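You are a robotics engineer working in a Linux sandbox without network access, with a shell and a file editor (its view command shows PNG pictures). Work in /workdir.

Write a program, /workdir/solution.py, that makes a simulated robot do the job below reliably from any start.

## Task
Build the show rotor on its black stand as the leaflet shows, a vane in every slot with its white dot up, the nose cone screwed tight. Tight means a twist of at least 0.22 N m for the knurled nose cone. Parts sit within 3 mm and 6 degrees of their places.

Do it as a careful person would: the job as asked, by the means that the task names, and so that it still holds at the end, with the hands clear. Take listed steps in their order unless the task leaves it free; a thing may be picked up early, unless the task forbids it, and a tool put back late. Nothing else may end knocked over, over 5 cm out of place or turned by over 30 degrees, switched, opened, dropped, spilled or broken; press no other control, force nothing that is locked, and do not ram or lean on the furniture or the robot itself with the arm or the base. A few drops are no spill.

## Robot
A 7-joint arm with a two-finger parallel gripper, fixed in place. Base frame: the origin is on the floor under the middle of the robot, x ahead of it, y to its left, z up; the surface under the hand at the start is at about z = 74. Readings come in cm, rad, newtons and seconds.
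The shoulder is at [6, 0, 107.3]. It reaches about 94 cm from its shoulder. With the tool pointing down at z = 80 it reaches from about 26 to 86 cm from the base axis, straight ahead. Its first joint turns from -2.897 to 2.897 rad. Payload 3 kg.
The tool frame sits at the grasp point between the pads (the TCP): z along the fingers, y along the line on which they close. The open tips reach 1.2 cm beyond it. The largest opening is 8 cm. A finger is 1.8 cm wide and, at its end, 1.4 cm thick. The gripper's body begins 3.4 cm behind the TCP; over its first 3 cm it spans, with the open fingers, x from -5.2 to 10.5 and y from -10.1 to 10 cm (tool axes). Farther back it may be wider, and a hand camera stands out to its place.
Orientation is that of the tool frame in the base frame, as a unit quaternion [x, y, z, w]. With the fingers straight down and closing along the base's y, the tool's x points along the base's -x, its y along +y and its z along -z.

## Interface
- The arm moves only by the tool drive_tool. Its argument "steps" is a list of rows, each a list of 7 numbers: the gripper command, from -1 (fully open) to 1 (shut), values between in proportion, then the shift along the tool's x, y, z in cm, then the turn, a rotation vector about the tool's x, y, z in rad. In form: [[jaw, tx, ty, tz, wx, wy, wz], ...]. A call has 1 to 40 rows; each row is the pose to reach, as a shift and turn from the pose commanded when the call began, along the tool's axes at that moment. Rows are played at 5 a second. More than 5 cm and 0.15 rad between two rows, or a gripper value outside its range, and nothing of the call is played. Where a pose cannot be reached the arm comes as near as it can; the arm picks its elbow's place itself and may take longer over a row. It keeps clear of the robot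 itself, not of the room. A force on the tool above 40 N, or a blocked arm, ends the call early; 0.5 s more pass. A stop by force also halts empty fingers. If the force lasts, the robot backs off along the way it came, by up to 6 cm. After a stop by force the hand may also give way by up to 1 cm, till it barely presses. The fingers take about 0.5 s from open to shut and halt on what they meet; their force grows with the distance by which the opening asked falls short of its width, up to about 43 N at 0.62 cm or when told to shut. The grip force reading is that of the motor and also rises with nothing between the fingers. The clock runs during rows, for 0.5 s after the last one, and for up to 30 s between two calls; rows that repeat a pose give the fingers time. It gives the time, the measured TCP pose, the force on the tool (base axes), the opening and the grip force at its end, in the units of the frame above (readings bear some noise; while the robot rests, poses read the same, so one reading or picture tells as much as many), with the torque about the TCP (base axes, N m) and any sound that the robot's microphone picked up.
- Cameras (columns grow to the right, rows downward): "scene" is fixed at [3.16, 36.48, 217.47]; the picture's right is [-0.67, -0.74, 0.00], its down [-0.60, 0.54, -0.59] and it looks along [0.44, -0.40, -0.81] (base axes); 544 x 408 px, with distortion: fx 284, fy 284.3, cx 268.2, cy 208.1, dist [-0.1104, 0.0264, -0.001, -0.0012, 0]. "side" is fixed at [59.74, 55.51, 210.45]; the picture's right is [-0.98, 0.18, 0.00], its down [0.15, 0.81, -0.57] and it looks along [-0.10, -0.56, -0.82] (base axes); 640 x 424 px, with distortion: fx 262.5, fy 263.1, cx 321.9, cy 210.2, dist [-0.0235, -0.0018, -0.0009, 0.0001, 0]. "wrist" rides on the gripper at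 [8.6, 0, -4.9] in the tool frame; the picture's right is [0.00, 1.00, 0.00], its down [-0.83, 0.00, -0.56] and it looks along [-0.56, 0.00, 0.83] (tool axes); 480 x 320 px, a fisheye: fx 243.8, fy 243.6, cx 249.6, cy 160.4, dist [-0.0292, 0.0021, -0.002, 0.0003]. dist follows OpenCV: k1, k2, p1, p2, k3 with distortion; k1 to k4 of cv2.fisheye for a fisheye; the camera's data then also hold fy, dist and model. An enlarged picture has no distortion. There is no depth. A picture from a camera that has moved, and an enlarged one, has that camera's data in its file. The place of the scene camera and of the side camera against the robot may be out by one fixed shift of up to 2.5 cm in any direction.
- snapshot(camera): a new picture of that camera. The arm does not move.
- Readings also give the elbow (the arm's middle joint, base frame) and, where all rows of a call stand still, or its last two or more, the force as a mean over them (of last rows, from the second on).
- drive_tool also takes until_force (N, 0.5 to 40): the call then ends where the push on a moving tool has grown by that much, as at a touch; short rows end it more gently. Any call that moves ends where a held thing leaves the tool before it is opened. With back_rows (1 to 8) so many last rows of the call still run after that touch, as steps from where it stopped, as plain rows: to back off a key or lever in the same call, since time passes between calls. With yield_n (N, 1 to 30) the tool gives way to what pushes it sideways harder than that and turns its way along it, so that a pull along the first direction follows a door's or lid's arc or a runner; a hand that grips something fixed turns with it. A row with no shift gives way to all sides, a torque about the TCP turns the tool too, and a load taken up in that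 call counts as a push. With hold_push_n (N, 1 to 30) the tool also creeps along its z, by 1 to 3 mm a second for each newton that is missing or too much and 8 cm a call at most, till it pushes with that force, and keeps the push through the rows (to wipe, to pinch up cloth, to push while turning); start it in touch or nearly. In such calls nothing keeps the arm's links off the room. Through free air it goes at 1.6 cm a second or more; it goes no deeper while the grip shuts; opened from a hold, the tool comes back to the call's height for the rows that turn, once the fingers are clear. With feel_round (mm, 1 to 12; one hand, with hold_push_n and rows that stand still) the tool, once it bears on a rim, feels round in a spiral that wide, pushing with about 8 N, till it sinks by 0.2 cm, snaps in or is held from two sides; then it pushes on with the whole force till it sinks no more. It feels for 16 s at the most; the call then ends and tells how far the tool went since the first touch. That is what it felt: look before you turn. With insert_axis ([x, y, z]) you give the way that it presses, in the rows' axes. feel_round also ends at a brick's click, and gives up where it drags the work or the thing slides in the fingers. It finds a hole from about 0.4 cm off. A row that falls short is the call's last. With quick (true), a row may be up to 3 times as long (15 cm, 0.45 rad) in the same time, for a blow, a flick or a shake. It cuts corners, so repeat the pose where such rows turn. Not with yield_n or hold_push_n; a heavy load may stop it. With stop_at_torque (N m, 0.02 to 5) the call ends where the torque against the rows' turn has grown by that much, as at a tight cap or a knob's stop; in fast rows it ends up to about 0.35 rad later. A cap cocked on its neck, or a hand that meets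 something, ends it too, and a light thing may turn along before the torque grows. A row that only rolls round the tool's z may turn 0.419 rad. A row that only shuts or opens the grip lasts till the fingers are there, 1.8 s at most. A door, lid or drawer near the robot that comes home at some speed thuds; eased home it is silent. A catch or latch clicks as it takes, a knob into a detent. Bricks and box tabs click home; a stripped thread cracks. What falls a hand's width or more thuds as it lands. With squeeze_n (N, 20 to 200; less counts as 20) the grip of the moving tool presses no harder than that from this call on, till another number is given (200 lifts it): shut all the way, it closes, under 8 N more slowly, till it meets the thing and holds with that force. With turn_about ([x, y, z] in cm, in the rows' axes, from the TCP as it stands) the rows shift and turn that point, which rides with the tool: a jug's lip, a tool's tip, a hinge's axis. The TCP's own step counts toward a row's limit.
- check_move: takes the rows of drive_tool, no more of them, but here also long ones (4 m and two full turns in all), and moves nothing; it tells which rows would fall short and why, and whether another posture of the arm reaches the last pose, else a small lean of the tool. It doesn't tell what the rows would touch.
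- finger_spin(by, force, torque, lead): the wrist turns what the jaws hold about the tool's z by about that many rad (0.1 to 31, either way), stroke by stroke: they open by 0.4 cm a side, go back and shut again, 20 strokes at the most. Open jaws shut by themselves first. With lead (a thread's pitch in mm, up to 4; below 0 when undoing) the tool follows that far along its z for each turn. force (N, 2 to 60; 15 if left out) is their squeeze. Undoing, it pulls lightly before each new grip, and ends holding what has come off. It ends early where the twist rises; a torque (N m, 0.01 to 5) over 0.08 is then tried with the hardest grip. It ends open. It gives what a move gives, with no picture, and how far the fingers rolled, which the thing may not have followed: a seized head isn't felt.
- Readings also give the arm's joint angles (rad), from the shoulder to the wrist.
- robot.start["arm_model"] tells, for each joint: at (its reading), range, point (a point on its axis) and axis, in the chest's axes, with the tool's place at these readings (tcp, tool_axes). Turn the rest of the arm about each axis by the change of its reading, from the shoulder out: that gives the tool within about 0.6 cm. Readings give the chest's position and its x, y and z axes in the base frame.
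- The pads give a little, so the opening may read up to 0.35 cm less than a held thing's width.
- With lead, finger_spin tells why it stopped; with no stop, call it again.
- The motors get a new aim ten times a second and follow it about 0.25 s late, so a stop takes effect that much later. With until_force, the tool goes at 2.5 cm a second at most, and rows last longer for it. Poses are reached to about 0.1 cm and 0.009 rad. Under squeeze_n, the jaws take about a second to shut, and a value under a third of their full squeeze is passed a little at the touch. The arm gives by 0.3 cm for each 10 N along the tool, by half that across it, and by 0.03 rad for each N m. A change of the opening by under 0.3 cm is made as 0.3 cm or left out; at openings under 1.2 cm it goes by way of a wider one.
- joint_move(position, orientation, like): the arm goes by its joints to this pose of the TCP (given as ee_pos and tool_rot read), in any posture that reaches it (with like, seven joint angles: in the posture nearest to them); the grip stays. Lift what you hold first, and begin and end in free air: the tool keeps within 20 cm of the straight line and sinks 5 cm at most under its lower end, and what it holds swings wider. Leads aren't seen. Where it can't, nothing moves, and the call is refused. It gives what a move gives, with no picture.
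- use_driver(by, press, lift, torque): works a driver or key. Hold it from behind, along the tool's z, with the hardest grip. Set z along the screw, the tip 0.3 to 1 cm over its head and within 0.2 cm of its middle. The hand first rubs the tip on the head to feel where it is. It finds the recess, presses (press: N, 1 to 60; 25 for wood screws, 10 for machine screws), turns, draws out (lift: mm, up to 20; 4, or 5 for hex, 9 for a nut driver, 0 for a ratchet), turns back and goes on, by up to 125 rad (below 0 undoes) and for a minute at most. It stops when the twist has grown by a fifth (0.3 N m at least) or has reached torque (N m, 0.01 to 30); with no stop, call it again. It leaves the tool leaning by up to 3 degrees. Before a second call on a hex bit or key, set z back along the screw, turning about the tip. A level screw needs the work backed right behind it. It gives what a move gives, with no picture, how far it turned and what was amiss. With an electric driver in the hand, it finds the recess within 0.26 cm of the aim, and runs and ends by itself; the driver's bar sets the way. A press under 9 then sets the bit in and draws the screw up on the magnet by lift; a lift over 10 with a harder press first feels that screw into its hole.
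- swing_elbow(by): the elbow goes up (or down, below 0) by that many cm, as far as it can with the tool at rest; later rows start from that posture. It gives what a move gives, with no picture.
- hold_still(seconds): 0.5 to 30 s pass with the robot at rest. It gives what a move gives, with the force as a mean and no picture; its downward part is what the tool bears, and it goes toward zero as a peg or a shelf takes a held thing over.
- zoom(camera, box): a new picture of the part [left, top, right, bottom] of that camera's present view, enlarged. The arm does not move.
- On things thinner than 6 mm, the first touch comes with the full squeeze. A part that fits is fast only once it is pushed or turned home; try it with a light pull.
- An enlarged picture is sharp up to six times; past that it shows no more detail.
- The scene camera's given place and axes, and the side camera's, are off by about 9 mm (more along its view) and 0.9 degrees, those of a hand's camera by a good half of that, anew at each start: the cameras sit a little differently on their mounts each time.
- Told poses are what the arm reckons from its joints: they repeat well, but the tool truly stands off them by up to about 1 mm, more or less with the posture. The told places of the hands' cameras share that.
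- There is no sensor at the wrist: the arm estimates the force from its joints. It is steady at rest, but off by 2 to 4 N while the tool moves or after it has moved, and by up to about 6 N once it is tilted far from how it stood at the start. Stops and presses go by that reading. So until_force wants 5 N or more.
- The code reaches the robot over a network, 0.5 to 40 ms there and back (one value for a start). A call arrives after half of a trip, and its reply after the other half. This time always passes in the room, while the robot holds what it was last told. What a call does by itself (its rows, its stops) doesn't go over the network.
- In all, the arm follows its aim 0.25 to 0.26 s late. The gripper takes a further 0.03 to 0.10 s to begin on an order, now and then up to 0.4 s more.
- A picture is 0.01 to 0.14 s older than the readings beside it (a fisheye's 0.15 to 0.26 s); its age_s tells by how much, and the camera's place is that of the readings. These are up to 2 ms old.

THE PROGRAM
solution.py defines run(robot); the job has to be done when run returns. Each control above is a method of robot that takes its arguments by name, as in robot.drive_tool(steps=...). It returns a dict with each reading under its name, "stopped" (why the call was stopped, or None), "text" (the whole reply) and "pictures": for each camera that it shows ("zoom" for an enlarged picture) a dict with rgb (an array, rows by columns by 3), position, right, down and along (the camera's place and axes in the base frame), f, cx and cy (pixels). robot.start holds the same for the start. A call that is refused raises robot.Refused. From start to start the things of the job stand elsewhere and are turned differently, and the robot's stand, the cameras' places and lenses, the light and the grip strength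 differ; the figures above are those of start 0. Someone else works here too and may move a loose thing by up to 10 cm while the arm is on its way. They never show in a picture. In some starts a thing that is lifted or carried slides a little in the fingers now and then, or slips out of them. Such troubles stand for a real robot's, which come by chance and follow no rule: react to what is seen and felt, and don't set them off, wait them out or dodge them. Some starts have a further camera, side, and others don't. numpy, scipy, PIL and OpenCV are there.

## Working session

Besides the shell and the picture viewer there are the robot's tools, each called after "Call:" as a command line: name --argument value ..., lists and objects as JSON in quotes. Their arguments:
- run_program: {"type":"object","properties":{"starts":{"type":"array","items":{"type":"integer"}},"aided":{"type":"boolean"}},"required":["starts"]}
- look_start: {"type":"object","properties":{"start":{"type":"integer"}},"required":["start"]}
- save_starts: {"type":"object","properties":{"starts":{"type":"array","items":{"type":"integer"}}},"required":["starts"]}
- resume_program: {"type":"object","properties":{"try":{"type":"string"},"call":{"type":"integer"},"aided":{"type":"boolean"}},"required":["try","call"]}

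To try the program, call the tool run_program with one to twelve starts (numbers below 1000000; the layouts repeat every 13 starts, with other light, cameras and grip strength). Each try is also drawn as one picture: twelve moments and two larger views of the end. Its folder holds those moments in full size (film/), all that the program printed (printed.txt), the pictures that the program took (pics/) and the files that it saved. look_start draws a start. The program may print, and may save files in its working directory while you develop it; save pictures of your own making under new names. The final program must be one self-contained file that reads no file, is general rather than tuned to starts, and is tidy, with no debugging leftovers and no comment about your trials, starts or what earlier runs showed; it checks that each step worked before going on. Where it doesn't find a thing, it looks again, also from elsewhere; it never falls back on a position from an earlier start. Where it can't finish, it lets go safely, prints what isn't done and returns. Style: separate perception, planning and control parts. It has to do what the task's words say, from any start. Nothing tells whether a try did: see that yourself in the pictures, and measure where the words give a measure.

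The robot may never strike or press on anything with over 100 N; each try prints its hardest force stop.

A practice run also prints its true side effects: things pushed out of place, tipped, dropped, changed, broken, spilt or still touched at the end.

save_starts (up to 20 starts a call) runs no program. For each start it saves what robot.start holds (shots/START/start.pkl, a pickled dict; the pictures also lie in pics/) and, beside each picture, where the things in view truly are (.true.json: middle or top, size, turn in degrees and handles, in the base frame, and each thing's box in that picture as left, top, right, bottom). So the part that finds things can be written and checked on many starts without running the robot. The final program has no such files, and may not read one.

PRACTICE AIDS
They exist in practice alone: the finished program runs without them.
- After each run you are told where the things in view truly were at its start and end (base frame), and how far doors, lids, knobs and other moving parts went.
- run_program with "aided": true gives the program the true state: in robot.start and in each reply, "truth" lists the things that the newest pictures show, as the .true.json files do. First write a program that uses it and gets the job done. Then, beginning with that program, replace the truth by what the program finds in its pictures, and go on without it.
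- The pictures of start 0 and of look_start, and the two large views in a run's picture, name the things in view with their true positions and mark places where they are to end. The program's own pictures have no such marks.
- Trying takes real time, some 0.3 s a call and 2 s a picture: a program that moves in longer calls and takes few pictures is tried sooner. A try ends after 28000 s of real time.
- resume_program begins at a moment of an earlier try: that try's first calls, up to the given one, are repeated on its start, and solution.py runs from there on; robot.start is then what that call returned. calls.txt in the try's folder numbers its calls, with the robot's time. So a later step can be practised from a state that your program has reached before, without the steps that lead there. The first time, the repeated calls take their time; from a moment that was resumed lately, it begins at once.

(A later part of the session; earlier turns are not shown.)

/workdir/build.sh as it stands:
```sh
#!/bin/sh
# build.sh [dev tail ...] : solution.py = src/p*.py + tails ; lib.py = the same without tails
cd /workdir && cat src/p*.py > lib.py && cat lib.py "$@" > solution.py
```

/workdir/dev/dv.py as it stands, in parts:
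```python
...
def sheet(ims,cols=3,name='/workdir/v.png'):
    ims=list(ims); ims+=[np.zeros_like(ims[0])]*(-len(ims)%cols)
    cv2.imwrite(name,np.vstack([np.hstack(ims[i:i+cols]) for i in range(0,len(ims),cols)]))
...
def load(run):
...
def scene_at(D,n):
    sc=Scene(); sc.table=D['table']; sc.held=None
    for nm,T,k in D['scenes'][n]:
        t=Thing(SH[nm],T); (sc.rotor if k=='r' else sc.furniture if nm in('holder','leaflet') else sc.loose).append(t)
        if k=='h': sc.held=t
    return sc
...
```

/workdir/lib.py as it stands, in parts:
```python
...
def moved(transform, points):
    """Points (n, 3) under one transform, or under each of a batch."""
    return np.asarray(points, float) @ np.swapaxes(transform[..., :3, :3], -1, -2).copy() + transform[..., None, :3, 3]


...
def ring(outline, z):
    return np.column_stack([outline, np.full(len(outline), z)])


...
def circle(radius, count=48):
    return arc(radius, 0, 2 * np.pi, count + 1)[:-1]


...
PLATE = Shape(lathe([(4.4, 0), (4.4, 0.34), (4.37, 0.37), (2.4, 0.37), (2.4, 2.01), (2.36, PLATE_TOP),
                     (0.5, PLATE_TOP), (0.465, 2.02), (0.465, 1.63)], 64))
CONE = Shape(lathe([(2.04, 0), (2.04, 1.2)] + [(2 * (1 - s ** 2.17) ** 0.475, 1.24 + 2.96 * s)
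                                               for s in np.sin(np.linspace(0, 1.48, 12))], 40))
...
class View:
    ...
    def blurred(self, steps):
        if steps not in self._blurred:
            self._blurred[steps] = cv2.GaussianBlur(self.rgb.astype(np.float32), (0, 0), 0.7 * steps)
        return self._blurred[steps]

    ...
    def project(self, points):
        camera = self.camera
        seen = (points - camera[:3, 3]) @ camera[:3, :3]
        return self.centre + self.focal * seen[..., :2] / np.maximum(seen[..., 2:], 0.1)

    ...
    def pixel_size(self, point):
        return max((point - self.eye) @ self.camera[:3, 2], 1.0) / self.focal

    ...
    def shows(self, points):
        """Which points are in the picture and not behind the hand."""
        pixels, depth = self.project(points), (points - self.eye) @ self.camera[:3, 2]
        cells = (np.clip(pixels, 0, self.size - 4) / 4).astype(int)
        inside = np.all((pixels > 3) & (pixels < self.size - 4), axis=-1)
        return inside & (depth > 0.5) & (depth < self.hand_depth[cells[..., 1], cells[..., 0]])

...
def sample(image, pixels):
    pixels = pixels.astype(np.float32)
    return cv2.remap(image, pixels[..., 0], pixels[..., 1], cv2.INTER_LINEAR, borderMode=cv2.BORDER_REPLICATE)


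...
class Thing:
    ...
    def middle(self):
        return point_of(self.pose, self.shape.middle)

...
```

```bash
cd /workdir && cat src/p7_job.py
```

```text
# ======================================================================================================
# The job
# ======================================================================================================


NAMES = {DISC: "disc", VANE: "vane", PLATE: "locking plate", CONE: "nose cone"}
TIGHT = 0.26                            # N m, with a margin for the noise of the reading
THREAD_LEAD, THREAD_ANGLE = 1.25, 34.0  # mm a turn; rad from the first touch to the seat
KNURL_GRIP = 1.4                        # height of the tool's point over the cone's bottom
SURVEYS = [(44, 46, (-30, 0, 30)), (32, 40, (-42, -14, 14, 42)), (56, 38, (-36, -12, 12, 36))]


class Job:
    def __init__(self, robot):
        self.arm, self.kinematics = Arm(robot), Kinematics(robot.start)
        self.lens, self.scene = Lens(robot.start["pictures"]["wrist"]), Scene()
        self.held, self.grip = None, None
        self.failed_grasps = []

    @property
    def missing(self):
        return ORDER[max(len(self.scene.rotor) - 1, 0):]

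    def bearing(self, point):
        return heading(point - self.kinematics.shoulder)

    def space(self, without=None):
        return Space(self.scene.besides(without), self.scene.table)

    # ---- Moving and looking

    def travel(self, goal, joints=None):
        """Goes through free air to a pose, after rising out of any tight place."""
        arm, space = self.arm, self.space(self.held)
        boxes = padded_hand(arm.width, moved(self.grip, self.held.shape.cloud) if self.held else None)
        for _ in range(3):
            if space.room([arm.tool], boxes, 0.5) < 0.3:
                arm.withdraw(shift(3 * Z) @ arm.aim)
        if joints is None:
            (joints,), (cost,) = self.kinematics.postures(goal[None])
            if np.isinf(cost):
                raise Setback("a pose is out of reach")
        route = plan_route(self.kinematics, space, arm.joints, joints, boxes)
        if route is None:
            raise Setback("no free way")
        for posture in route[:-1]:
            self.swing(posture)
        self.swing(joints, goal)

    def swing(self, joints, goal=None, halvings=2):
        """Goes to a posture, in shorter legs if the robot refuses."""
        try:
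            self.arm.expect(self.arm.swing(self.kinematics.forward(joints[None])[0][0] if goal is None else goal, joints))
        except self.arm.robot.Refused as refusal:
            if not halvings:
                raise Setback(f"a move was refused ({refusal})") from refusal
            self.swing((self.arm.joints + joints) / 2, None, halvings - 1)
            self.swing(joints, goal, halvings - 1)

    def picture(self, box):
        return View(self.arm.enlarge(box), self.lens, self.arm.tool[:3, 3], self.arm.width)

    def look(self, target, radius):
        return self.picture(self.lens.box(self.arm.tool, target, radius))

    def overview(self, bearing, aside, out=44, height=46):
        """Wide pictures from high above."""
        place = self.scene.on_table(self.kinematics.shoulder) + out * level(bearing) + aside * level(bearing + np.pi / 2)
        self.travel(shift(place + height * Z) @ fingers_down(bearing + np.pi, -0.05))
        lefts = [(aside < 0) * 105 + 90] if abs(aside) > 20 else [50, 235]
        return [self.picture([left, 0, left + 215, 215]) for left in lefts]

    def find_stand(self):
        ahead = self.bearing(self.arm.tool[:3, 3])
        for bearing in ahead + np.array([0, 0.9, -0.9, 1.7, -1.7]):
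            views = self.overview(bearing, 0)
            stand, support = self.scene.find_round(STAND, views, self.kinematics.shoulder + 55 * level(bearing), 50)
            if support > 0.4:
                self.scene.rotor = [stand]
                return
        raise Setback("the stand was not found")

    def look_round(self, out, height, asides):
        views = []
        for aside in asides:
            with suppress(Setback):
                views += self.overview(self.bearing(self.scene.stand.middle), aside, out, height)
        if not views:
            raise Setback("the table cannot be overlooked")
        return views

    def calibrate(self):
        stand, views = self.scene.stand, []
        target, inward = point_of(stand.pose, 4 * Z), self.bearing(stand.middle) + np.pi
        for turn, pitch, distance, aside in [(0, 0.0, 26, 0.45), (0, 0.5, 22, -0.45), (-1.5, 0.5, 30, 0.4),
                                             (-1.5, 0.1, 22, -0.1), (1.3, 0.4, 22, 0.1), (1.3, 0.0, 28, -0.4)]:
            with suppress(Setback):
                self.travel(viewpoint(self.lens, target, distance, inward + turn, pitch, aside))
                views.append(self.look(target, 7))
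        if len(views) < 4:
            raise Setback("the stand cannot be seen from enough sides")
        stand.pose, support = calibrate(self.lens, views, stand.pose)
        if support < 0.55:
            raise Setback("the stand's pose is unclear")
        self.scene.table = stand.pose[2, 3]

    def get_bearings(self):
        self.scene = Scene()
        self.find_stand()
        views = self.look_round(*SURVEYS[0])
        self.lens.balance(views)
        self.scene.find_furniture(views)
        self.calibrate()
        self.survey(views)

    def survey(self, views=(), first=0):
        """Finds the furniture and the loose parts, from further places while some parts are not seen."""
        surveys = [SURVEYS[(first + k) % len(SURVEYS)] for k in range(len(SURVEYS))]
        views = list(views) or self.look_round(*surveys[0])
        self.scene.find_furniture(views)
        self.scene.find_parts(views, self.missing)
        for places in surveys[1:]:
            if len(self.scene.loose) < len(self.missing):
                views += self.look_round(*places)
                self.scene.find_parts(views, self.missing)

    # ---- Taking and leaving parts

    def inspect(self, thing):
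        """Measures a loose thing, and those close to it, from where the hand is."""
        if not self.scene.inspect(thing, self.look(thing.middle, thing.shape.radius + 0.8)):
            self.scene.doubts.append(thing.middle)
            raise Setback(f"the {NAMES[thing.shape]} is not where it was")
        for other in self.scene.near(thing, 5):
            if other in self.scene.loose and not other.measured and self.lens.covers(self.arm.tool, other.middle):
                self.scene.inspect(other, self.look(other.middle, other.shape.radius + 0.8))

    def plan_grasp(self, thing, seats=None, like=None):
        return plan_grasp(self.kinematics, self.space(thing), thing, seats, self.failed_grasps, like)

    def approach(self, thing, seats):
        """Brings the open hand over a loose thing; gives the grasp that suits it as seen from there."""
        plan = self.plan_grasp(thing, seats)
        for _ in range(4):
            if plan is None:
                raise Setback(f"there is no way to take the {NAMES[thing.shape]}")
            self.arm.jaws(plan.width)
            self.travel(plan.hover, plan.joints)
            self.inspect(thing)
            plan = self.plan_grasp(thing, seats, self.arm.tool)
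            if plan and apart(plan.tool, self.arm.tool)[1] < 0.45 and self.kinematics.follow([plan.tool], self.arm.joints)[1]:
                return plan
        raise Setback(f"the {NAMES[thing.shape]}'s pose is unclear")

    def pick(self, thing, seats=None):
        """Takes a loose thing and measures how it lies in the fingers."""
        arm, plan = self.arm, self.approach(thing, seats)
        self.failed_grasps.append(plan.tool)
        if abs(plan.width - arm.width) > 0.3:
            arm.jaws(plan.width)
        arm.reach(plan.hover, plan.tool @ shift(-3 * Z))
        if not arm.line(plan.tool, step=0.6, until_force=9):
            arm.withdraw(plan.hover)
            raise Setback("the fingers met something")
        arm.jaws(0)
        grip = inverse(arm.tool) @ thing.pose
        self.held, self.grip = thing, squared(thing.shape, grip)
        arm.withdraw(shift(HOVER * Z) @ arm.aim)
        self.check_grip([self.grip, grip])
        self.failed_grasps.pop()

    def check_grip(self, guesses=None, radius=None):
        """Measures the held part afresh; gives the view."""
        shape = self.held.shape
        if not self.arm.gripping:
            raise Setback(f"the fingers hold no {NAMES[shape]}")
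        view = self.look(point_of(self.arm.tool @ self.grip, shape.middle), radius or shape.radius + 0.5)
        self.held.pose = view.tool @ self.grip
        found = measure_held(shape, view, view.tool @ np.array(guesses or [self.grip]), self.scene.near(self.held, 6))
        if found is None:
            raise Setback(f"the {NAMES[shape]} is not in the fingers as it should be")
        self.held.pose, self.grip = found, inverse(view.tool) @ found
        return view

    def let_go(self):
        arm = self.arm
        self.held.pose = arm.tool @ self.grip
        arm.jaws(released(arm.width))
        self.held = None
        arm.withdraw(arm.aim @ shift(-HOVER * Z))

    def set_down(self):
        """Puts the held part on a free spot."""
        thing, space = self.held, self.space(self.held)
        spot = free_spot(self.kinematics, self.scene, space)
        for _ in range(2):
            planned = self.grip
            plan = plan_rest(self.kinematics, space, thing.shape, self.grip, spot, self.arm.width)
            if plan is None:
                raise Setback(f"there is no way to set the {NAMES[thing.shape]} down")
            self.travel(plan.hover, plan.joints)
            with suppress(Setback):
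                self.check_grip()
            if not self.has_slid(planned):
                break
        self.arm.line(shift(0.02 * Z) @ plan.tool, step=0.5, until_force=7)
        self.let_go()

    def has_slid(self, grip):
        return np.greater(apart(grip @ shift(self.held.shape.middle), self.grip @ shift(self.held.shape.middle)), (0.3, 0.1)).any()

    def make_room(self):
        """Sets aside the parts that the growing rotor would keep the hand from."""
        scene, rotor = self.scene, finished(self.scene.rotor)
        space = Space(rotor + scene.furniture, scene.table)
        hemmed_in = [thing for thing in scene.loose if thing.shape is not DISC and self.from_stand(thing) < 20
                     and not at_ease(plan_grasp(self.kinematics, space, thing), thing)]
        while hemmed_in:
            thing = self.choose(hemmed_in[::-1])
            self.pick(thing)
            self.set_down()
            hemmed_in = [other for other in hemmed_in if other is not thing]

    def from_stand(self, thing):
        return np.linalg.norm((thing.middle - self.scene.stand.middle)[:2])

    def choose(self, things):
        """The first of these things that can be taken, or else a loose thing that is in their way."""
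        neighbours = [other for thing in things for other in self.scene.near(thing, 10) if other in self.scene.loose]
        for thing in dict.fromkeys(things + neighbours):
            if self.plan_grasp(thing):
                return thing
        raise Setback("no part can be taken")

    # ---- Mounting

    def fetch(self, shape, seats):
        """Takes a part of this shape, by way of the table if need be, and plans how it goes on a seat."""
        things = sorted((thing for thing in self.scene.loose if thing.shape is shape), key=self.from_stand)
        if not things:
            raise Setback(f"the {NAMES[shape]} was not found")
        for _ in range(6):
            thing = self.choose(things)
            self.pick(thing, seats if thing.shape is shape else None)
            if thing.shape is shape:
                things = [thing]
                if self.plan_seat(seats):
                    return
            self.set_down()
        raise Setback(f"the {NAMES[shape]} cannot be taken the right way")

    def plan_seat(self, seats):
        shape = self.held.shape
        return fit_to_mount(shape, self.grip) and plan_seat(self.kinematics, self.space(self.held), shape, self.grip,
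                                                           seats, self.arm.width)

    def carry(self, seats):
        """Carries the held part to above one of the seats; gives that seat."""
        for _ in range(3):
            planned, plan = self.grip, self.plan_seat(seats)
            if not plan:
                break
            self.travel(plan.hover, plan.joints)
            self.check_grip()
            if not self.has_slid(planned):
                return plan.tool @ planned
        raise Setback(f"the {NAMES[self.held.shape]} has turned in the fingers")

    def line_up(self, seat):
        """Brings the held part to just above a seat, by what the camera sees of it and of the rotor. Gives the
        tool's pose for that, and the seat as seen."""
        arm, thing, rotor = self.arm, self.held, self.scene.rotor
        base, above = rotor[0 if thing.shape is DISC else 1], shift(CLEAR[thing.shape] * Z)
        on_base, seen = inverse(base.pose) @ seat, base.pose
        goal = shift(0.4 * Z) @ above @ seat @ inverse(self.grip)
        for _ in range(5):
            arm.line(goal, step=1.0, until_force=10)
            view = self.check_grip(radius=5.0)
            seen, _ = fit(base.shape, [view], seen, ON_STAND, FINE, [other for other in rotor if other is not base] + [thing])
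            wanted = above @ seen @ on_base
            goal = wanted @ inverse(thing.pose) @ arm.aim
            gap = difference(wanted, thing.pose)
            if np.linalg.norm(gap[:2]) < 0.12 and abs(gap[2]) < 0.7 and np.linalg.norm(gap[3:]) < 0.03:
                return goal, seen @ on_base
            if not fit_to_mount(thing.shape, self.grip):
                break
            goal = shift(0.2 * Z) @ goal
        raise Setback(f"the {NAMES[thing.shape]} does not line up")

    def lower(self, seats):
        """Lowers the held part onto a seat; gives that seat."""
        arm, thing = self.arm, self.held
        for _ in range(3):
            goal, seat = self.line_up(self.carry(seats))
            arm.line(goal, shift(-(CLEAR[thing.shape] + 0.1) * Z) @ goal, step=0.4, until_force=10)
            self.check_grip(radius=5.0)
            if thing.pose[2, 3] - seat[2, 3] < (1.05 if thing.shape is CONE else 0.25):
                return seat
            arm.withdraw(shift(2 * Z) @ goal, step=1.0)
            self.check_grip()
        raise Setback(f"the {NAMES[thing.shape]} does not go on")

    def twist_home(self):
        """One slow stroke with the hardest grip; tells whether the twist, less what the open hand reads, got
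        to its mark."""
        arm, opening, twists = self.arm, self.arm.width, []
        start = arm.aim @ spin(Z, -np.clip(arm.joints[6] + 1.2 - self.kinematics.high[6], 0, 1.2))
        arm.withdraw(start)
        idle = np.mean(list(arm.twists(0.1, 9)))
        arm.withdraw(start)
        arm.jaws(0)
        for twist in arm.twists(0.05, 18):
            twists.append(twist - idle)
            tight = sum(twists[-4:]) / 4 > TIGHT
            if tight:
                break
        arm.jaws(opening)
        return tight

    def tighten(self, seat):
        """Runs the cone down its thread, with the fingers kept low on the knurl, until it is measured to be tight."""
        arm, to_go, self.held = self.arm, THREAD_ANGLE, None
        for _ in range(8):
            rolled, stopped = arm.screw(np.clip(to_go, 2, 16), 1.2 * TIGHT, THREAD_LEAD)
            to_go = max(0, to_go - rolled)
            height = seat[2, 3] + KNURL_GRIP + 0.1 * THREAD_LEAD * to_go / (2 * np.pi)
            arm.line(shift((height - arm.tool[2, 3]) * Z) @ arm.aim, step=0.4, until_force=9)
            if (stopped or not to_go) and self.twist_home():
                return
        raise Setback("the nose cone does not get tight")

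    def seated(self, shape, seats, others):
        """The part as it sits on one of the seats, seen from where the hand is; None if none sits there."""
        view = self.look(point_of(seats[0], shape.middle), shape.radius + 1.5)
        found = sits_on(seats[0], shape, view, others)
        return None if found is None else Thing(shape, found if shape is DISC else seats[0])

    def mount(self):
        """Mounts the next part."""
        scene, shape, seats = self.scene, self.missing[0], seats_on(self.scene.rotor)
        self.fetch(shape, seats)
        thing, seat = self.held, self.lower(seats)
        if shape is CONE:
            self.tighten(seat)
            self.arm.withdraw(shift(HOVER * Z) @ self.arm.aim)
        else:
            self.let_go()
        mounted = self.seated(shape, [seat], scene.rotor)
        if mounted is None:
            raise Setback(f"the {NAMES[shape]} does not sit in its place")
        scene.loose.remove(thing)
        scene.rotor.append(mounted)

    # ---- The whole job

    def free_hand(self):
        """Sets down what is still in the fingers, and opens them."""
        if self.held:
            self.arm.jaws(0)
            if self.arm.gripping:
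                with suppress(Setback):
                    self.check_grip()
                self.set_down()
        self.held = None
        self.arm.jaws(max(self.arm.width, 2.0))

    def look_at_rotor(self, turn):
        target = point_of(self.scene.stand.pose, 8 * Z)
        self.travel(viewpoint(self.lens, target, 21, self.bearing(target) + np.pi + turn, 0.35))

    def take_stock(self, attempt):
        """Finds out afresh where the parts are, and whether the next one has come to sit on the rotor."""
        self.free_hand()
        if self.missing[0] in (VANE, PLATE):
            self.look_at_rotor((0, -1.2, 1.2)[attempt % 3])
            mounted = self.seated(self.missing[0], seats_on(self.scene.rotor), self.scene.rotor)
            self.scene.rotor += [mounted] if mounted else []
        self.survey(first=(attempt - 1) // 2)

    def persist(self, step, tries=10):
        for attempt in range(tries):
            try:
                if attempt and step != self.get_bearings:
                    self.take_stock(attempt)
                return step()
            except Setback as setback:
                print(f"Setback: {setback}.")
        raise Setback("the same step failed again and again")

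    def build(self):
        self.persist(self.get_bearings, 3)
        with suppress(Setback):
            self.persist(self.make_room, 5)
        while self.missing:
            self.persist(self.mount)


def run(robot):
    job = Job(robot)
    try:
        job.build()
        print("The rotor is built.")
    except Setback as setback:
        print(f"Gave up: {setback}. Not mounted: {', '.join(NAMES[shape] for shape in job.missing)}.")
    with suppress(Setback):
        job.free_hand()
        job.arm.withdraw(shift(8 * Z) @ job.arm.aim)
```

```bash
cd /workdir && cat dev/hooks.py dev/fake.py dev/dv.py dev/lg.sh
```

```text
import pickle, time, sys, traceback
np.set_printoptions(precision=3,suppress=True,linewidth=170)
LOG=[]; FITS=[]; SCENES=[]; TAG=['']
def show(T): return ' '.join(['%.2f'%v for v in T[:3,3]]+['%.1f'%v for v in np.degrees(Rotation.from_matrix(T[:3,:3]).as_euler('xyz'))])
SHORT={STAND:'stand',DISC:'disc',VANE:'vane',PLATE:'plate',CONE:'cone',HOLDER:'holder',LEAFLET:'leaflet'}
_vi=View.__init__
def _view(self,picture,lens,place,width):
    _vi(self,picture,lens,place,width); self.no=len(LOG); pic=dict(picture); pic['rgb']=cv2.imencode('.png',pic['rgb'])[1]
    LOG.append(dict(pic=pic,place=np.array(place),width=width,tag=TAG[0])); SCENES.append([(SHORT[t.shape],t.pose.copy(),'r' if t in JOB[0].scene.rotor else 'h' if t is JOB[0].held else 'l') for t in JOB[0].scene.things])
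View.__init__=_view
JOB=[None]; _ji=Job.__init__
def _job(self,robot): _ji(self,robot); JOB[0]=self
Job.__init__=_job
OUT=open('dev.txt','w')
def say(m): OUT.write(f"[{JOB[0].arm.reply.get('t',0):.0f}] {m}\n"); OUT.flush()
def _wrap(cls,name,fmt,pre=None):
    f=getattr(cls,name)
    def g(self,*a,**k):
        if pre:
            m=pre(self,a,k)
            if m: say(m)
        r=f(self,*a,**k); m=fmt and fmt(self,r,a,k)
        if m: say(m)
        return r
    setattr(cls,name,g)
_fit=fit
def fit(shape,views,guess,freedom,slacks,others=()):
    r=_fit(shape,views,guess,freedom,slacks,others); FITS.append((SHORT[shape],[v.no for v in views],guess,r[0],r[1],freedom)); return r
def last(name):
    s=[f[4] for f in FITS if f[0]==name and f[1]==[len(LOG)-1]]
    return '' if not s else '%.2f'%s[0] if len(s)==1 else '%.2f>%.2f(%d)'%(s[0],max(s),len(s))
def tag(t):
    def pre(s,a,k): TAG[0]=t
    return pre
_si=Setback.__init__
def _setback(self,*a): _si(self,*a); say(f'!! #{len(LOG)-1} {a[0]} <{" ".join(f.name for f in traceback.extract_stack()[-5:-1] if f.name!="g")}> '+(last(SHORT[JOB[0].held.shape]) if JOB[0].held else ''))
Setback.__init__=_setback
_wrap(Job,'overview',None,tag('survey')); _wrap(Job,'calibrate',lambda s,r,a,k:'cal '+show(s.scene.stand.pose),tag('cal'))
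_wrap(Job,'find_stand',None,tag('first')); _wrap(Job,'pick',None,tag('pick'))
_wrap(Job,'survey',lambda s,r,a,k:f'survey #{len(LOG)-1} '+' '.join(f'{SHORT[t.shape][0]}({t.middle[0]:.0f},{t.middle[1]:.0f})' for t in s.scene.loose+s.scene.furniture))
_so=sits_on
def sits_on(seat,shape,view,others):
    r=_so(seat,shape,view,others); say(f' #{view.no} MOUNTED {len(others)} '+(show(inverse(seat)@r) if r is not None else 'NO')+f' sup {last(SHORT[shape])}'); return r
_wrap(Arm,'screw',lambda s,r,a,k:f'  screw {s.reply["stopped"]} rolled {s.reply.get("fingers rolled")} z {s.tool[2,3]} {[k for k in s.reply if "sound" in k or "hear" in k]}')
_wrap(Job,'set_down',None,lambda s,a,k:' set down')
_wrap(Job,'plan_grasp',lambda s,r,a,k:(r is None and f'  no grasp {SHORT[a[0].shape]} {show(a[0].pose)}') or (len(a)>2 and r.cost>1.5 and f'  grasp cost {r.cost:.1f}'))
_sw=Arm.swing
def _swing(self,goal,joints):
    try: return _sw(self,goal,joints)
    except self.robot.Refused as e: say(f'  REFUSED {str(e)[:150]} from {self.joints.round(2)} to {joints.round(2)}'); raise
Arm.swing=_swing
_wrap(Scene,'inspect',lambda s,r,a,k:f' #{a[1].no} inspect {SHORT[a[0].shape]} {r} {show(a[0].pose)} sup {last(SHORT[a[0].shape])}')
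_wrap(Job,'check_grip',lambda s,r,a,k:f' #{r.no} grip {show(inverse(s.grip)@spin(X,np.pi))} w {s.arm.width} sup {last(SHORT[s.held.shape])} z {s.held.pose[2,3]-s.scene.table:.2f}')
_wrap(Job,'line_up',lambda s,r,a,k:f'  lined up: base {FITS[-1][4]:.2f} corr {difference(r[0],s.arm.aim).round(2)} q {s.arm.joints.round(1)}')
_wrap(Arm,'line',lambda s,r,a,k:(not r) and f'  line {str(s.reply["stopped"])[:50]} off {difference(s.tool,a[-1]).round(2)} F {s.force} T {s.reply["torque"]} q {s.joints.round(2)}')
_wrap(Arm,'swing',lambda s,r,a,k:(not r) and f'  swing {s.reply["stopped"]} off {difference(s.tool,a[0]).round(2)} q {s.joints.round(2)} like {a[1].round(2)}')
_run=run
def run(robot):
    try: _run(robot)
    finally:
        job=JOB[0]
        pickle.dump(dict(log=LOG,fits=FITS,scenes=SCENES,mount=job.lens.mount,cast=job.lens.cast,table=job.scene.table,start={k:v for k,v in robot.start.items() if k!='pictures'},things=[(SHORT[t.shape],t.pose) for t in job.scene.things]),open('log.pkl','wb'))
"""fake.py DROP_P SEED layouts... : the job's planning on a kinematic stand-in"""
from dv import *
import collections
P=float(sys.argv[1]); seed=int(sys.argv[2])
class FArm(Arm):
    def __init__(s,job,start):
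        s.job=job; s.jaw=-1; s.width=8; s.joints=np.array(start['joint angles']); s.tool=s.aim=job.kinematics.forward(s.joints[None])[0][0]; s.reply={'stopped':None}
        s.robot=type('R',(),{'Refused':KeyError})
    def line(s,*goals,**k):
        ok=True
        for g in goals:
            K=s.job.kinematics; q,r=K.solve(g[None],s.joints); ok=bool(r[0]) and K.leeway(q)[0]>0
            if not ok: N['short']+=1
            s.joints=np.clip(q[0],K.low,K.high); s.tool=s.aim=g if ok else K.forward(s.joints[None])[0][0]
        return ok
    def swing(s,g,j):
        K=s.job.kinematics; T=K.forward(np.linspace(s.joints,j,20))[0][:,:3,3]
        if T[:,2].min()<min(T[0,2],T[-1,2])-4 or np.linalg.norm(np.cross(T-T[0],unit(T[-1]-T[0])),axis=1).max()>18: N['refused']+=1; raise KeyError('far')
        N['swing']+=1; s.joints=j; s.tool=s.aim=g; return True
    def jaws(s,w): s.jaw=1 if w==0 else 0; s.width=w if w else s.span
    def screw(s,*a): s.jaw=0; return True
class F(Job):
    def __init__(s,D,n):
        s.kinematics=kin(D); s.arm=FArm(s,D['start']); s.lens=D['lens']; s.scene=scene_at(D,n); s.held=s.grip=None; s.failed_grasps=[]
        s.scene.find_parts([load_[i] for i in range(2,6)],ORDER); s.arm.span=1
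    def get_bearings(s): pass
    def inspect(s,t): N['inspect']+=1
    def approach(s,t,seats):
        p=Job.approach(s,t,seats); s.arm.span=pinch(p.tool,t,False)[1]; N['pick']+=1; return p
    def check_grip(s,guesses=None,radius=None):
        t=s.held; t.pose=s.arm.tool@s.grip
        if guesses and t.shape is VANE and rng.random()<P:
            for _ in range(200):
                T=resting(VANE,upright(t.middle+np.r_[rng.normal(size=2)*5,0],rng.uniform(0,7))@spin(X,np.radians(rng.choice([0,90,-90,90,-90,180])))@shift(-VANE.middle),s.scene.table)
                if cKDTree(np.vstack([o.cloud for o in s.scene.besides(t)])).query(moved(T,VANE.cloud))[0].min()>0.15: t.pose=T; break
            s.held=None; s.arm.width=0; N['drop']+=1; raise Setback('drop')
    def let_go(s):
        t=s.held; Job.let_go(s)
        if t.pose[2,3]<s.scene.table+4 and t.shape is VANE:
            c=[resting(VANE,upright(t.middle,heading(t.pose[:3,0]))@spin(X,r)@shift(-VANE.middle),s.scene.table) for r in np.radians([0,90,-90,180])]
            t.pose=min(c,key=lambda T:apart(T,t.pose)[1])
    def line_up(s,seat): g=shift(CLEAR[s.held.shape]*Z)@seat@inverse(s.grip); s.arm.reach(g); return g,seat
    def seated(s,shape,seats,others): return Thing(shape,seats[0]) if not s.stock else None
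    stock=False
    def take_stock(s,a): s.stock=True; Job.take_stock(s,a); s.stock=False
    def survey(s,views=(),first=0): s.picture=lambda b:b; s.look_round(*SURVEYS[first%3])
import io,contextlib
for L_ in map(int,sys.argv[3:]):
    run=f'014_start{L_}' if L_ else '011'; D,load_=load(run); n=int(open(f'/workdir/runs/{run}{"" if L_ else "_start0"}/dev.txt').read().split('survey #')[1].split()[0])+1 if L_ else 12
    N=collections.Counter(); rng=np.random.default_rng(seed*100+L_); job=F(D,n); t0=time.time(); o=io.StringIO()
    try:
        with contextlib.redirect_stdout(o): job.build()
        res='ok'
    except Setback as e: res=f'FAILED {len(job.missing)}'; pickle.dump([(NAMES[t.shape],t.pose,t in job.scene.rotor) for t in job.scene.things],open(f'/tmp/fake{seed}_{L_}.pkl','wb'))
    print(L_,res,dict(N),dict(collections.Counter(l[9:50] for l in o.getvalue().split('\n') if l and 'drop' not in l)),'%.0fs'%(time.time()-t0),flush=True)
import sys,os,time,pickle; os.environ['OMP_NUM_THREADS']='1'; os.environ['OPENBLAS_NUM_THREADS']='1'
sys.path.insert(0,'/workdir')
from lib import *
import lib
np.set_printoptions(precision=3,suppress=True,linewidth=170)
def overlay(view,items,size=640,slack=0.02,others=()):
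    o=cv2.resize(view.rgb[...,::-1],None,fx=2,fy=2,interpolation=cv2.INTER_CUBIC)
    for shape,T in items:
        s=Sighting(shape,T,view,slack,others)
        for (u,v),w in zip(s.pixels,s.weights): cv2.circle(o,(int((u*2+.5)*8),int((v*2+.5)*8)),9,(0,255,0) if w>0.5 else (0,0,255),-1,cv2.LINE_AA,3)
    return cv2.resize(o,(size,size),interpolation=cv2.INTER_AREA)
def sheet(ims,cols=3,name='/workdir/v.png'):
    ims=list(ims); ims+=[np.zeros_like(ims[0])]*(-len(ims)%cols)
    cv2.imwrite(name,np.vstack([np.hstack(ims[i:i+cols]) for i in range(0,len(ims),cols)]))
def show(T): return np.r_[T[:3,3],np.degrees(Rotation.from_matrix(T[:3,:3]).as_euler('xyz'))]
def wrist(): return pickle.load(open('/workdir/shots/0/start.pkl','rb'))['pictures']['wrist']
SH=dict(stand=STAND,disc=DISC,vane=VANE,plate=PLATE,cone=CONE,holder=HOLDER,leaflet=LEAFLET); NAMES={v:k for k,v in SH.items()}
def load(run):
    import glob
    D=pickle.load(open(sorted(glob.glob(f'/workdir/runs/{run}*/log.pkl'),key=len)[0],'rb')); lens=Lens(wrist()); lens.mount=D['mount']; lens.cast=D['cast']
    D['lens']=lens
    class L:
        def __getitem__(s,i):
            l=D['log'][i]; pic=dict(l['pic']); pic['rgb']=pic['rgb'] if pic['rgb'].ndim==3 else cv2.imdecode(pic['rgb'],1); v=View(pic,lens,l['place'],l['width']); v.tag=l['tag']; v.no=i; return v
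        def tagged(s,*t): return [s[i] for i,l in enumerate(D['log']) if l['tag'] in t]
        def __len__(s): return len(D['log'])
    return D,L()
def scene_at(D,n):
    sc=Scene(); sc.table=D['table']; sc.held=None
    for nm,T,k in D['scenes'][n]:
        t=Thing(SH[nm],T); (sc.rotor if k=='r' else sc.furniture if nm in('holder','leaflet') else sc.loose).append(t)
        if k=='h': sc.held=t
    return sc
def kin(D): return Kinematics(D['start'])
#!/bin/sh
# lg.sh RUN FROM TO : dev log between two robot times
awk -v a=$2 -v b=$3 '{t=substr($1,2)+0; if(t>=a && t<=b) print}' /workdir/runs/$1/dev.txt | sed 's/the commanded pose.*//; s/(the readings.*//; s/  */ /g' | grep -v '] survey' | cut -c1-${4:-150}
```

```bash
cd /workdir && ./build.sh dev/hooks.py; for f in t32 t34 t36 t37 t27 x_drop x_round; do echo "#### $f"; cat dev/$f.py; done; ls runs
```

```text
#### t32
from dv import *
FREE=(0.15,0.15,0.05,0.002,0.002,0.04)
def locate(shape,view,guess,others):
    best=fit(shape,[view],guess,FREE,COARSE[2:]+FINE,others)
    for g in scan(shape,[view],guess,0.45,0.06,others,count=3) if best[1]<0.72 else ():
        best=best_of([best,fit(shape,[view],g,FREE,FINE,others)])
    return best
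for s in map(int,sys.argv[1:]):
    run=f'015_start{s}'; D,L=load(run); out=[]
    for name,nos,guess,found,sup,free in D['fits']:
        if name in('disc','stand') and tuple(free)==ON_STAND:
            n=nos[0]; sc=scene_at(D,n); v=L[n]
            base=sc.rotor[int(name=='disc')]; others=[o for o in sc.rotor if o is not base]+[sc.held]
            R=upright((0,0,0),heading(sc.held.pose[:3,0]))[:3,:3]
            f,su=locate(base.shape,v,base.pose,others)
            p=point_of(inverse(base.pose),sc.held.pose[:3,3]-(0,0,2))
            d=R.T@(point_of(f,p)-point_of(found,p))
            if su<.68 or np.linalg.norm(d[:2])>.04: out.append(f'{n}{NAMES[sc.held.shape][0]}: {sup:.2f}>{su:.2f} ({d[0]:.2f},{d[1]:.2f},{d[2]:.2f})')
    print(s,' | '.join(out))
#### t34
from dv import *
import re
bad=tot=0
for s in map(int,sys.argv[1:]):
    run=f'015_start{s}'; D,L=load(run)
    for l in open(f'/workdir/runs/{run}/dev.txt'):
        m=re.search(r'#(\d+) inspect vane True (.*) sup (.*)',l)
        if not m: continue
        n=int(m.group(1)); x=list(map(float,m.group(2).split())); T=pose(Rotation.from_euler('xyz',x[3:],degrees=True).as_matrix(),x[:3])
        v=L[n]; sc=scene_at(D,n); t=min([t for t in sc.loose if t.shape is VANE],key=lambda t:np.linalg.norm(t.middle-point_of(T,VANE.middle)))
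        others=sc.near(t,8)
        f,su=identify(VANE,v,tumble([v],t.middle,others),ANYHOW,others); d=apart(f@shift(VANE.middle),T@shift(VANE.middle)); tot+=1
        if d[0]>.25 or d[1]>.1: bad+=1; print(s,n,m.group(3),'%.2f'%su,np.round(d,2),show(f).round(1),x)
print(bad,tot)
#### t36
from dv import *
ims=[]
for s in (3,5,7,9,1):
    D,L=load(f'019_start{s}')
    for name,t,n0,n1,n2 in D['truth']:
        print(s,name,t['centre'],t['tilt'],t['yaw'],t['size'],n0,n1,n2)
        for n in range(n1,min(n2,n1+(3 if name=='cone' else 1))): ims.append(overlay(L[n],[],300))
sheet(ims,5)
#### t37
from dv import *
ims=[]
for s,n in [a.split(':') for a in sys.argv[1:]]:
    D,L=load(f'019_start{s}'); n=int(n); sc=scene_at(D,min(n+1,len(L)-1))
    for k in range(n-3,n+1,1): ims.append(overlay(L[k],[(t.shape,t.pose) for t in sc.loose if t.shape is not VANE],380,0.1))
sheet(ims,4)
#### t27
from dv import *
import json,glob
for s in map(int,sys.argv[1:]):
    D,L=load(f'014_start{s}'); T=json.load(open(glob.glob(f'/workdir/shots/{s}/pics/*scene*.true.json')[0])); T=T if isinstance(T,list) else T.get('things',T)
    V=[L[n] for n in range(2,6)]; n=int(open(f'runs/014_start{s}/dev.txt').read().split('survey #')[1].split()[0])+1; sc=scene_at(D,n)
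    t0=time.time(); sc.find_parts(V,ORDER); C=np.array([t['centre'] for t in T]); out=[]
    for t in sc.loose:
        d=np.linalg.norm(C[:,:2]-t.middle[:2],axis=1); k=d.argmin(); out.append(NAMES[t.shape][0]+'%.1f'%d[k]+('' if NAMES[t.shape] in T[k]['name'] else '!'+T[k]['name']))
    print(s,len(sc.loose),*out,'%.1fs'%(time.time()-t0))
#### x_drop

import os
RNG=[None]
def truth_of(r,name): return [t for t in r.get('truth',[]) if name in t['name']]
def fling(job,target,height):
    """drops the held part near the target while moving"""
    arm=job.arm; rng=RNG[0]; d=unit((target-job.held.middle)*(1,1,0))
    for turn in (0,.7,-.7,1.5,-1.5,2.3,-2.3):
        goal=spin(Z,turn)@pose(arm.aim[:3,:3]); part=point_of(goal@job.grip,job.held.shape.middle)
        goal=shift(job.scene.on_table(target)+height*Z-9*d-part)@goal
        try: job.travel(goal); break
        except Setback as e:
            if 'left the tool' in str(e): raise
    else: return False
    v=arm.aim[:3,:3].T@d*rng.uniform(3,4.9); j=1-2*min(8,arm.width+1.5)/8
    arm._read(arm.robot.drive_tool(steps=[[1 if k<2 else j,*(v*min(k,3)),0,0,0] for k in range(1,6)])); arm.aim=arm.tool; arm.jaw=j; job.held=None
    say(f'FLUNG at {target[:2].round(1)} r {np.linalg.norm((target-job.scene.stand.middle)[:2]):.1f} h {height:.1f}'); return True
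#### x_round

def run(robot):
    job=Job(robot); rng=RNG[0]=np.random.default_rng(int(abs(robot.start['pictures']['wrist']['f'])*1000)); TR=[]
    try:
        job.persist(job.get_bearings,3)
        for shape,name in ((CONE,'cone'),(PLATE,'plate'),(DISC,'disc')):
            for k in range(3):
                try:
                    thing=next((t for t in job.scene.loose if t.shape is shape),None)
                    if thing is None: break
                    job.pick(thing); st=job.scene.stand.middle; a=thing.middle
                    for _ in range(50):
                        target=st+rng.uniform(9,24)*level(rng.uniform(0,7))
                        if 35<np.linalg.norm(target[:2])<72: break
                    if not fling(job,target,rng.uniform(9,16)): job.set_down(); continue
                except Setback: job.held=None
                job.arm.jaws(2); n0=len(LOG); job.survey()
                r=robot.snapshot(camera='scene'); t=truth_of(r,name); t=t[0] if t else None
                found=next((x for x in job.scene.loose if x.shape is shape),None)
                print(name,k,'aim',target[:2].round(),t and (t['centre'],t['tilt'],t['yaw']),'found',found and found.middle.round(1)); n1=len(LOG)
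                if t and t['tilt']>3:
                    for turn,pitch in ((0,0.),(1.3,.2),(-1.3,0)):
                        with suppress(Setback):
                            c=np.array(t['centre']); job.travel(viewpoint(job.lens,c,19,job.bearing(c)+np.pi+turn,pitch)); job.look(c+rng.normal(size=3)*.4,shape.radius+.8)
                    TR.append((name,t,n0,n1,len(LOG))); break
    finally:
        pickle.dump(dict(log=LOG,fits=FITS,scenes=SCENES,mount=job.lens.mount,cast=job.lens.cast,table=job.scene.table,start={k:v for k,v in robot.start.items() if k!='pictures'},truth=TR),open('log.pkl','wb'))
002_start0
003_start0
004_start0
005_start0
006_start13
007_start1
007_start10
007_start11
007_start12
007_start2
007_start3
007_start4
007_start5
007_start6
007_start7
007_start8
007_start9
008_start5
009_start5
010_start0
011_start0
012_start0
013_start0
014_start1
014_start10
014_start11
014_start12
014_start2
014_start3
014_start4
014_start5
014_start6
014_start7
014_start8
014_start9
015_start14
015_start15
015_start16
015_start17
015_start18
015_start19
015_start20
015_start21
015_start22
015_start23
015_start24
015_start25
016_start22
017_start22
018_start22
019_start1
019_start11
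019_start3
019_start5
019_start7
019_start9
```

```bash
cd /workdir && cat > dev/t38.py <<'E'
from dv import *
for s in range(14,26):
    D,L=load(f'015_start{s}'); n=int(open(f'runs/015_start{s}/dev.txt').read().split('survey #')[1].split()[0])+1; sc=scene_at(D,n)
    p=[t for t in sc.loose if t.shape is PLATE][0]; out=[]
    for v in [L[k] for k in range(2,6)]:
        im=v.blurred(1)/v.lens.cast; r,g,b=np.moveaxis(im,2,0); o=(r-b)/(r+b+12)
        pts=moved(p.pose,np.vstack([ring(circle(3.5,12),.37),ring(circle(1.5,6),2.05)]))
        if v.shows(pts).all():
            px=v.project(pts)[None]; out.append((np.median(sample(im,px)[0],0).round(),np.percentile(sample(o,px)[0],[10,50]).round(2),np.percentile(o,[90,95]).round(2)))
    print(s,*out[:2])
E
PYTHONPATH=dev python3 dev/t38.py
```

```text
Traceback (most recent call last):
  File "/workdir/dev/t38.py", line 1, in <module>
    from dv import *
  File "/workdir/dev/dv.py", line 3, in <module>
    from lib import *
  File "/workdir/lib.py", line 10, in <module>
    import cv2
ModuleNotFoundError: No module named 'cv2'
```

```bash
cd /workdir && echo $PYTHONPATH; python3 dev/t38.py
```

```text
14 (array([243., 145.,  18.], dtype=float32), array([0.72, 0.82]), array([0.  , 0.04])) (array([243., 147.,  29.], dtype=float32), array([0.6 , 0.75]), array([0.14, 0.16]))
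15 (array([228., 131.,  21.], dtype=float32), array([0.68, 0.79]), array([0.04, 0.19])) (array([228., 257., 214.], dtype=float32), array([-0.03,  0.03]), array([0.03, 0.05]))
16 (array([244., 253., 216.], dtype=float32), array([-0.01,  0.06]), array([0.03, 0.07])) (array([244., 244., 187.], dtype=float32), array([0.04, 0.13]), array([0.12, 0.17]))
17 (array([199., 105.,  10.], dtype=float32), array([0.83, 0.86]), array([0.04, 0.06])) (array([200., 104.,   9.], dtype=float32), array([0.83, 0.86]), array([0.13, 0.17]))
18 (array([241., 245., 190.], dtype=float32), array([0.01, 0.11]), array([0.03, 0.07])) (array([241., 245., 178.], dtype=float32), array([0.03, 0.15]), array([0.11, 0.17]))
19 (array([238., 161.,  63.], dtype=float32), array([0.34, 0.56]), array([0.04, 0.08])) (array([238., 184.,  87.], dtype=float32), array([0.14, 0.45]), array([0.12, 0.16]))
20 (array([224., 124.,  14.], dtype=float32), array([0.81, 0.84]), array([0.03, 0.11])) (array([230., 138.,  31.], dtype=float32), array([0.59, 0.74]), array([0.18, 0.18]))
21 (array([251., 188.,  89.], dtype=float32), array([0.21, 0.46]), array([0.03, 0.05])) (array([251., 219., 132.], dtype=float32), array([0.16, 0.3 ]), array([0.14, 0.16]))
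22 (array([231., 150.,  60.], dtype=float32), array([0.48, 0.56]), array([0.14, 0.16]))
23 (array([233., 136.,  23.], dtype=float32), array([0.63, 0.79]), array([0.02, 0.06])) (array([233., 160.,  68.], dtype=float32), array([0.29, 0.53]), array([0.14, 0.16]))
24 (array([245., 152.,  51.], dtype=float32), array([0.46, 0.63]), array([0.04, 0.19])) (array([221., 192., 130.], dtype=float32), array([0.05, 0.25]), array([0.12, 0.19]))
25 (array([218., 225., 182.], dtype=float32), array([0.04, 0.09]), array([0.02, 0.07])) (array([226., 246., 209.], dtype=float32), array([-0.03,  0.04]), array([0.1 , 0.17]))
```

```bash
cd /workdir && cat > dev/t39.py <<'E'
from dv import *
ims=[]
for s in (15,16,18,19,21,25):
    D,L=load(f'015_start{s}'); n=int(open(f'runs/015_start{s}/dev.txt').read().split('survey #')[1].split()[0])+1; sc=scene_at(D,n)
    for sh in (PLATE,DISC,CONE):
      p=[t for t in sc.loose if t.shape is sh][0]; c=0
      for v in [L[k] for k in range(2,6)]:
        if v.shows(p.middle[None]).all() and c<3:
            u=v.project(p.middle); r=6/v.pixel_size(p.middle); c+=1
            ims.append(cv2.resize(cv2.getRectSubPix(v.rgb[...,::-1].copy(),(int(2*r),)*2,tuple(map(float,u))),(130,130),interpolation=cv2.INTER_CUBIC))
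      ims+=[np.zeros((130,130,3),np.uint8)]*(3-c)
sheet(ims,9)
E
python3 dev/t39.py
```

```text
(no output)
```

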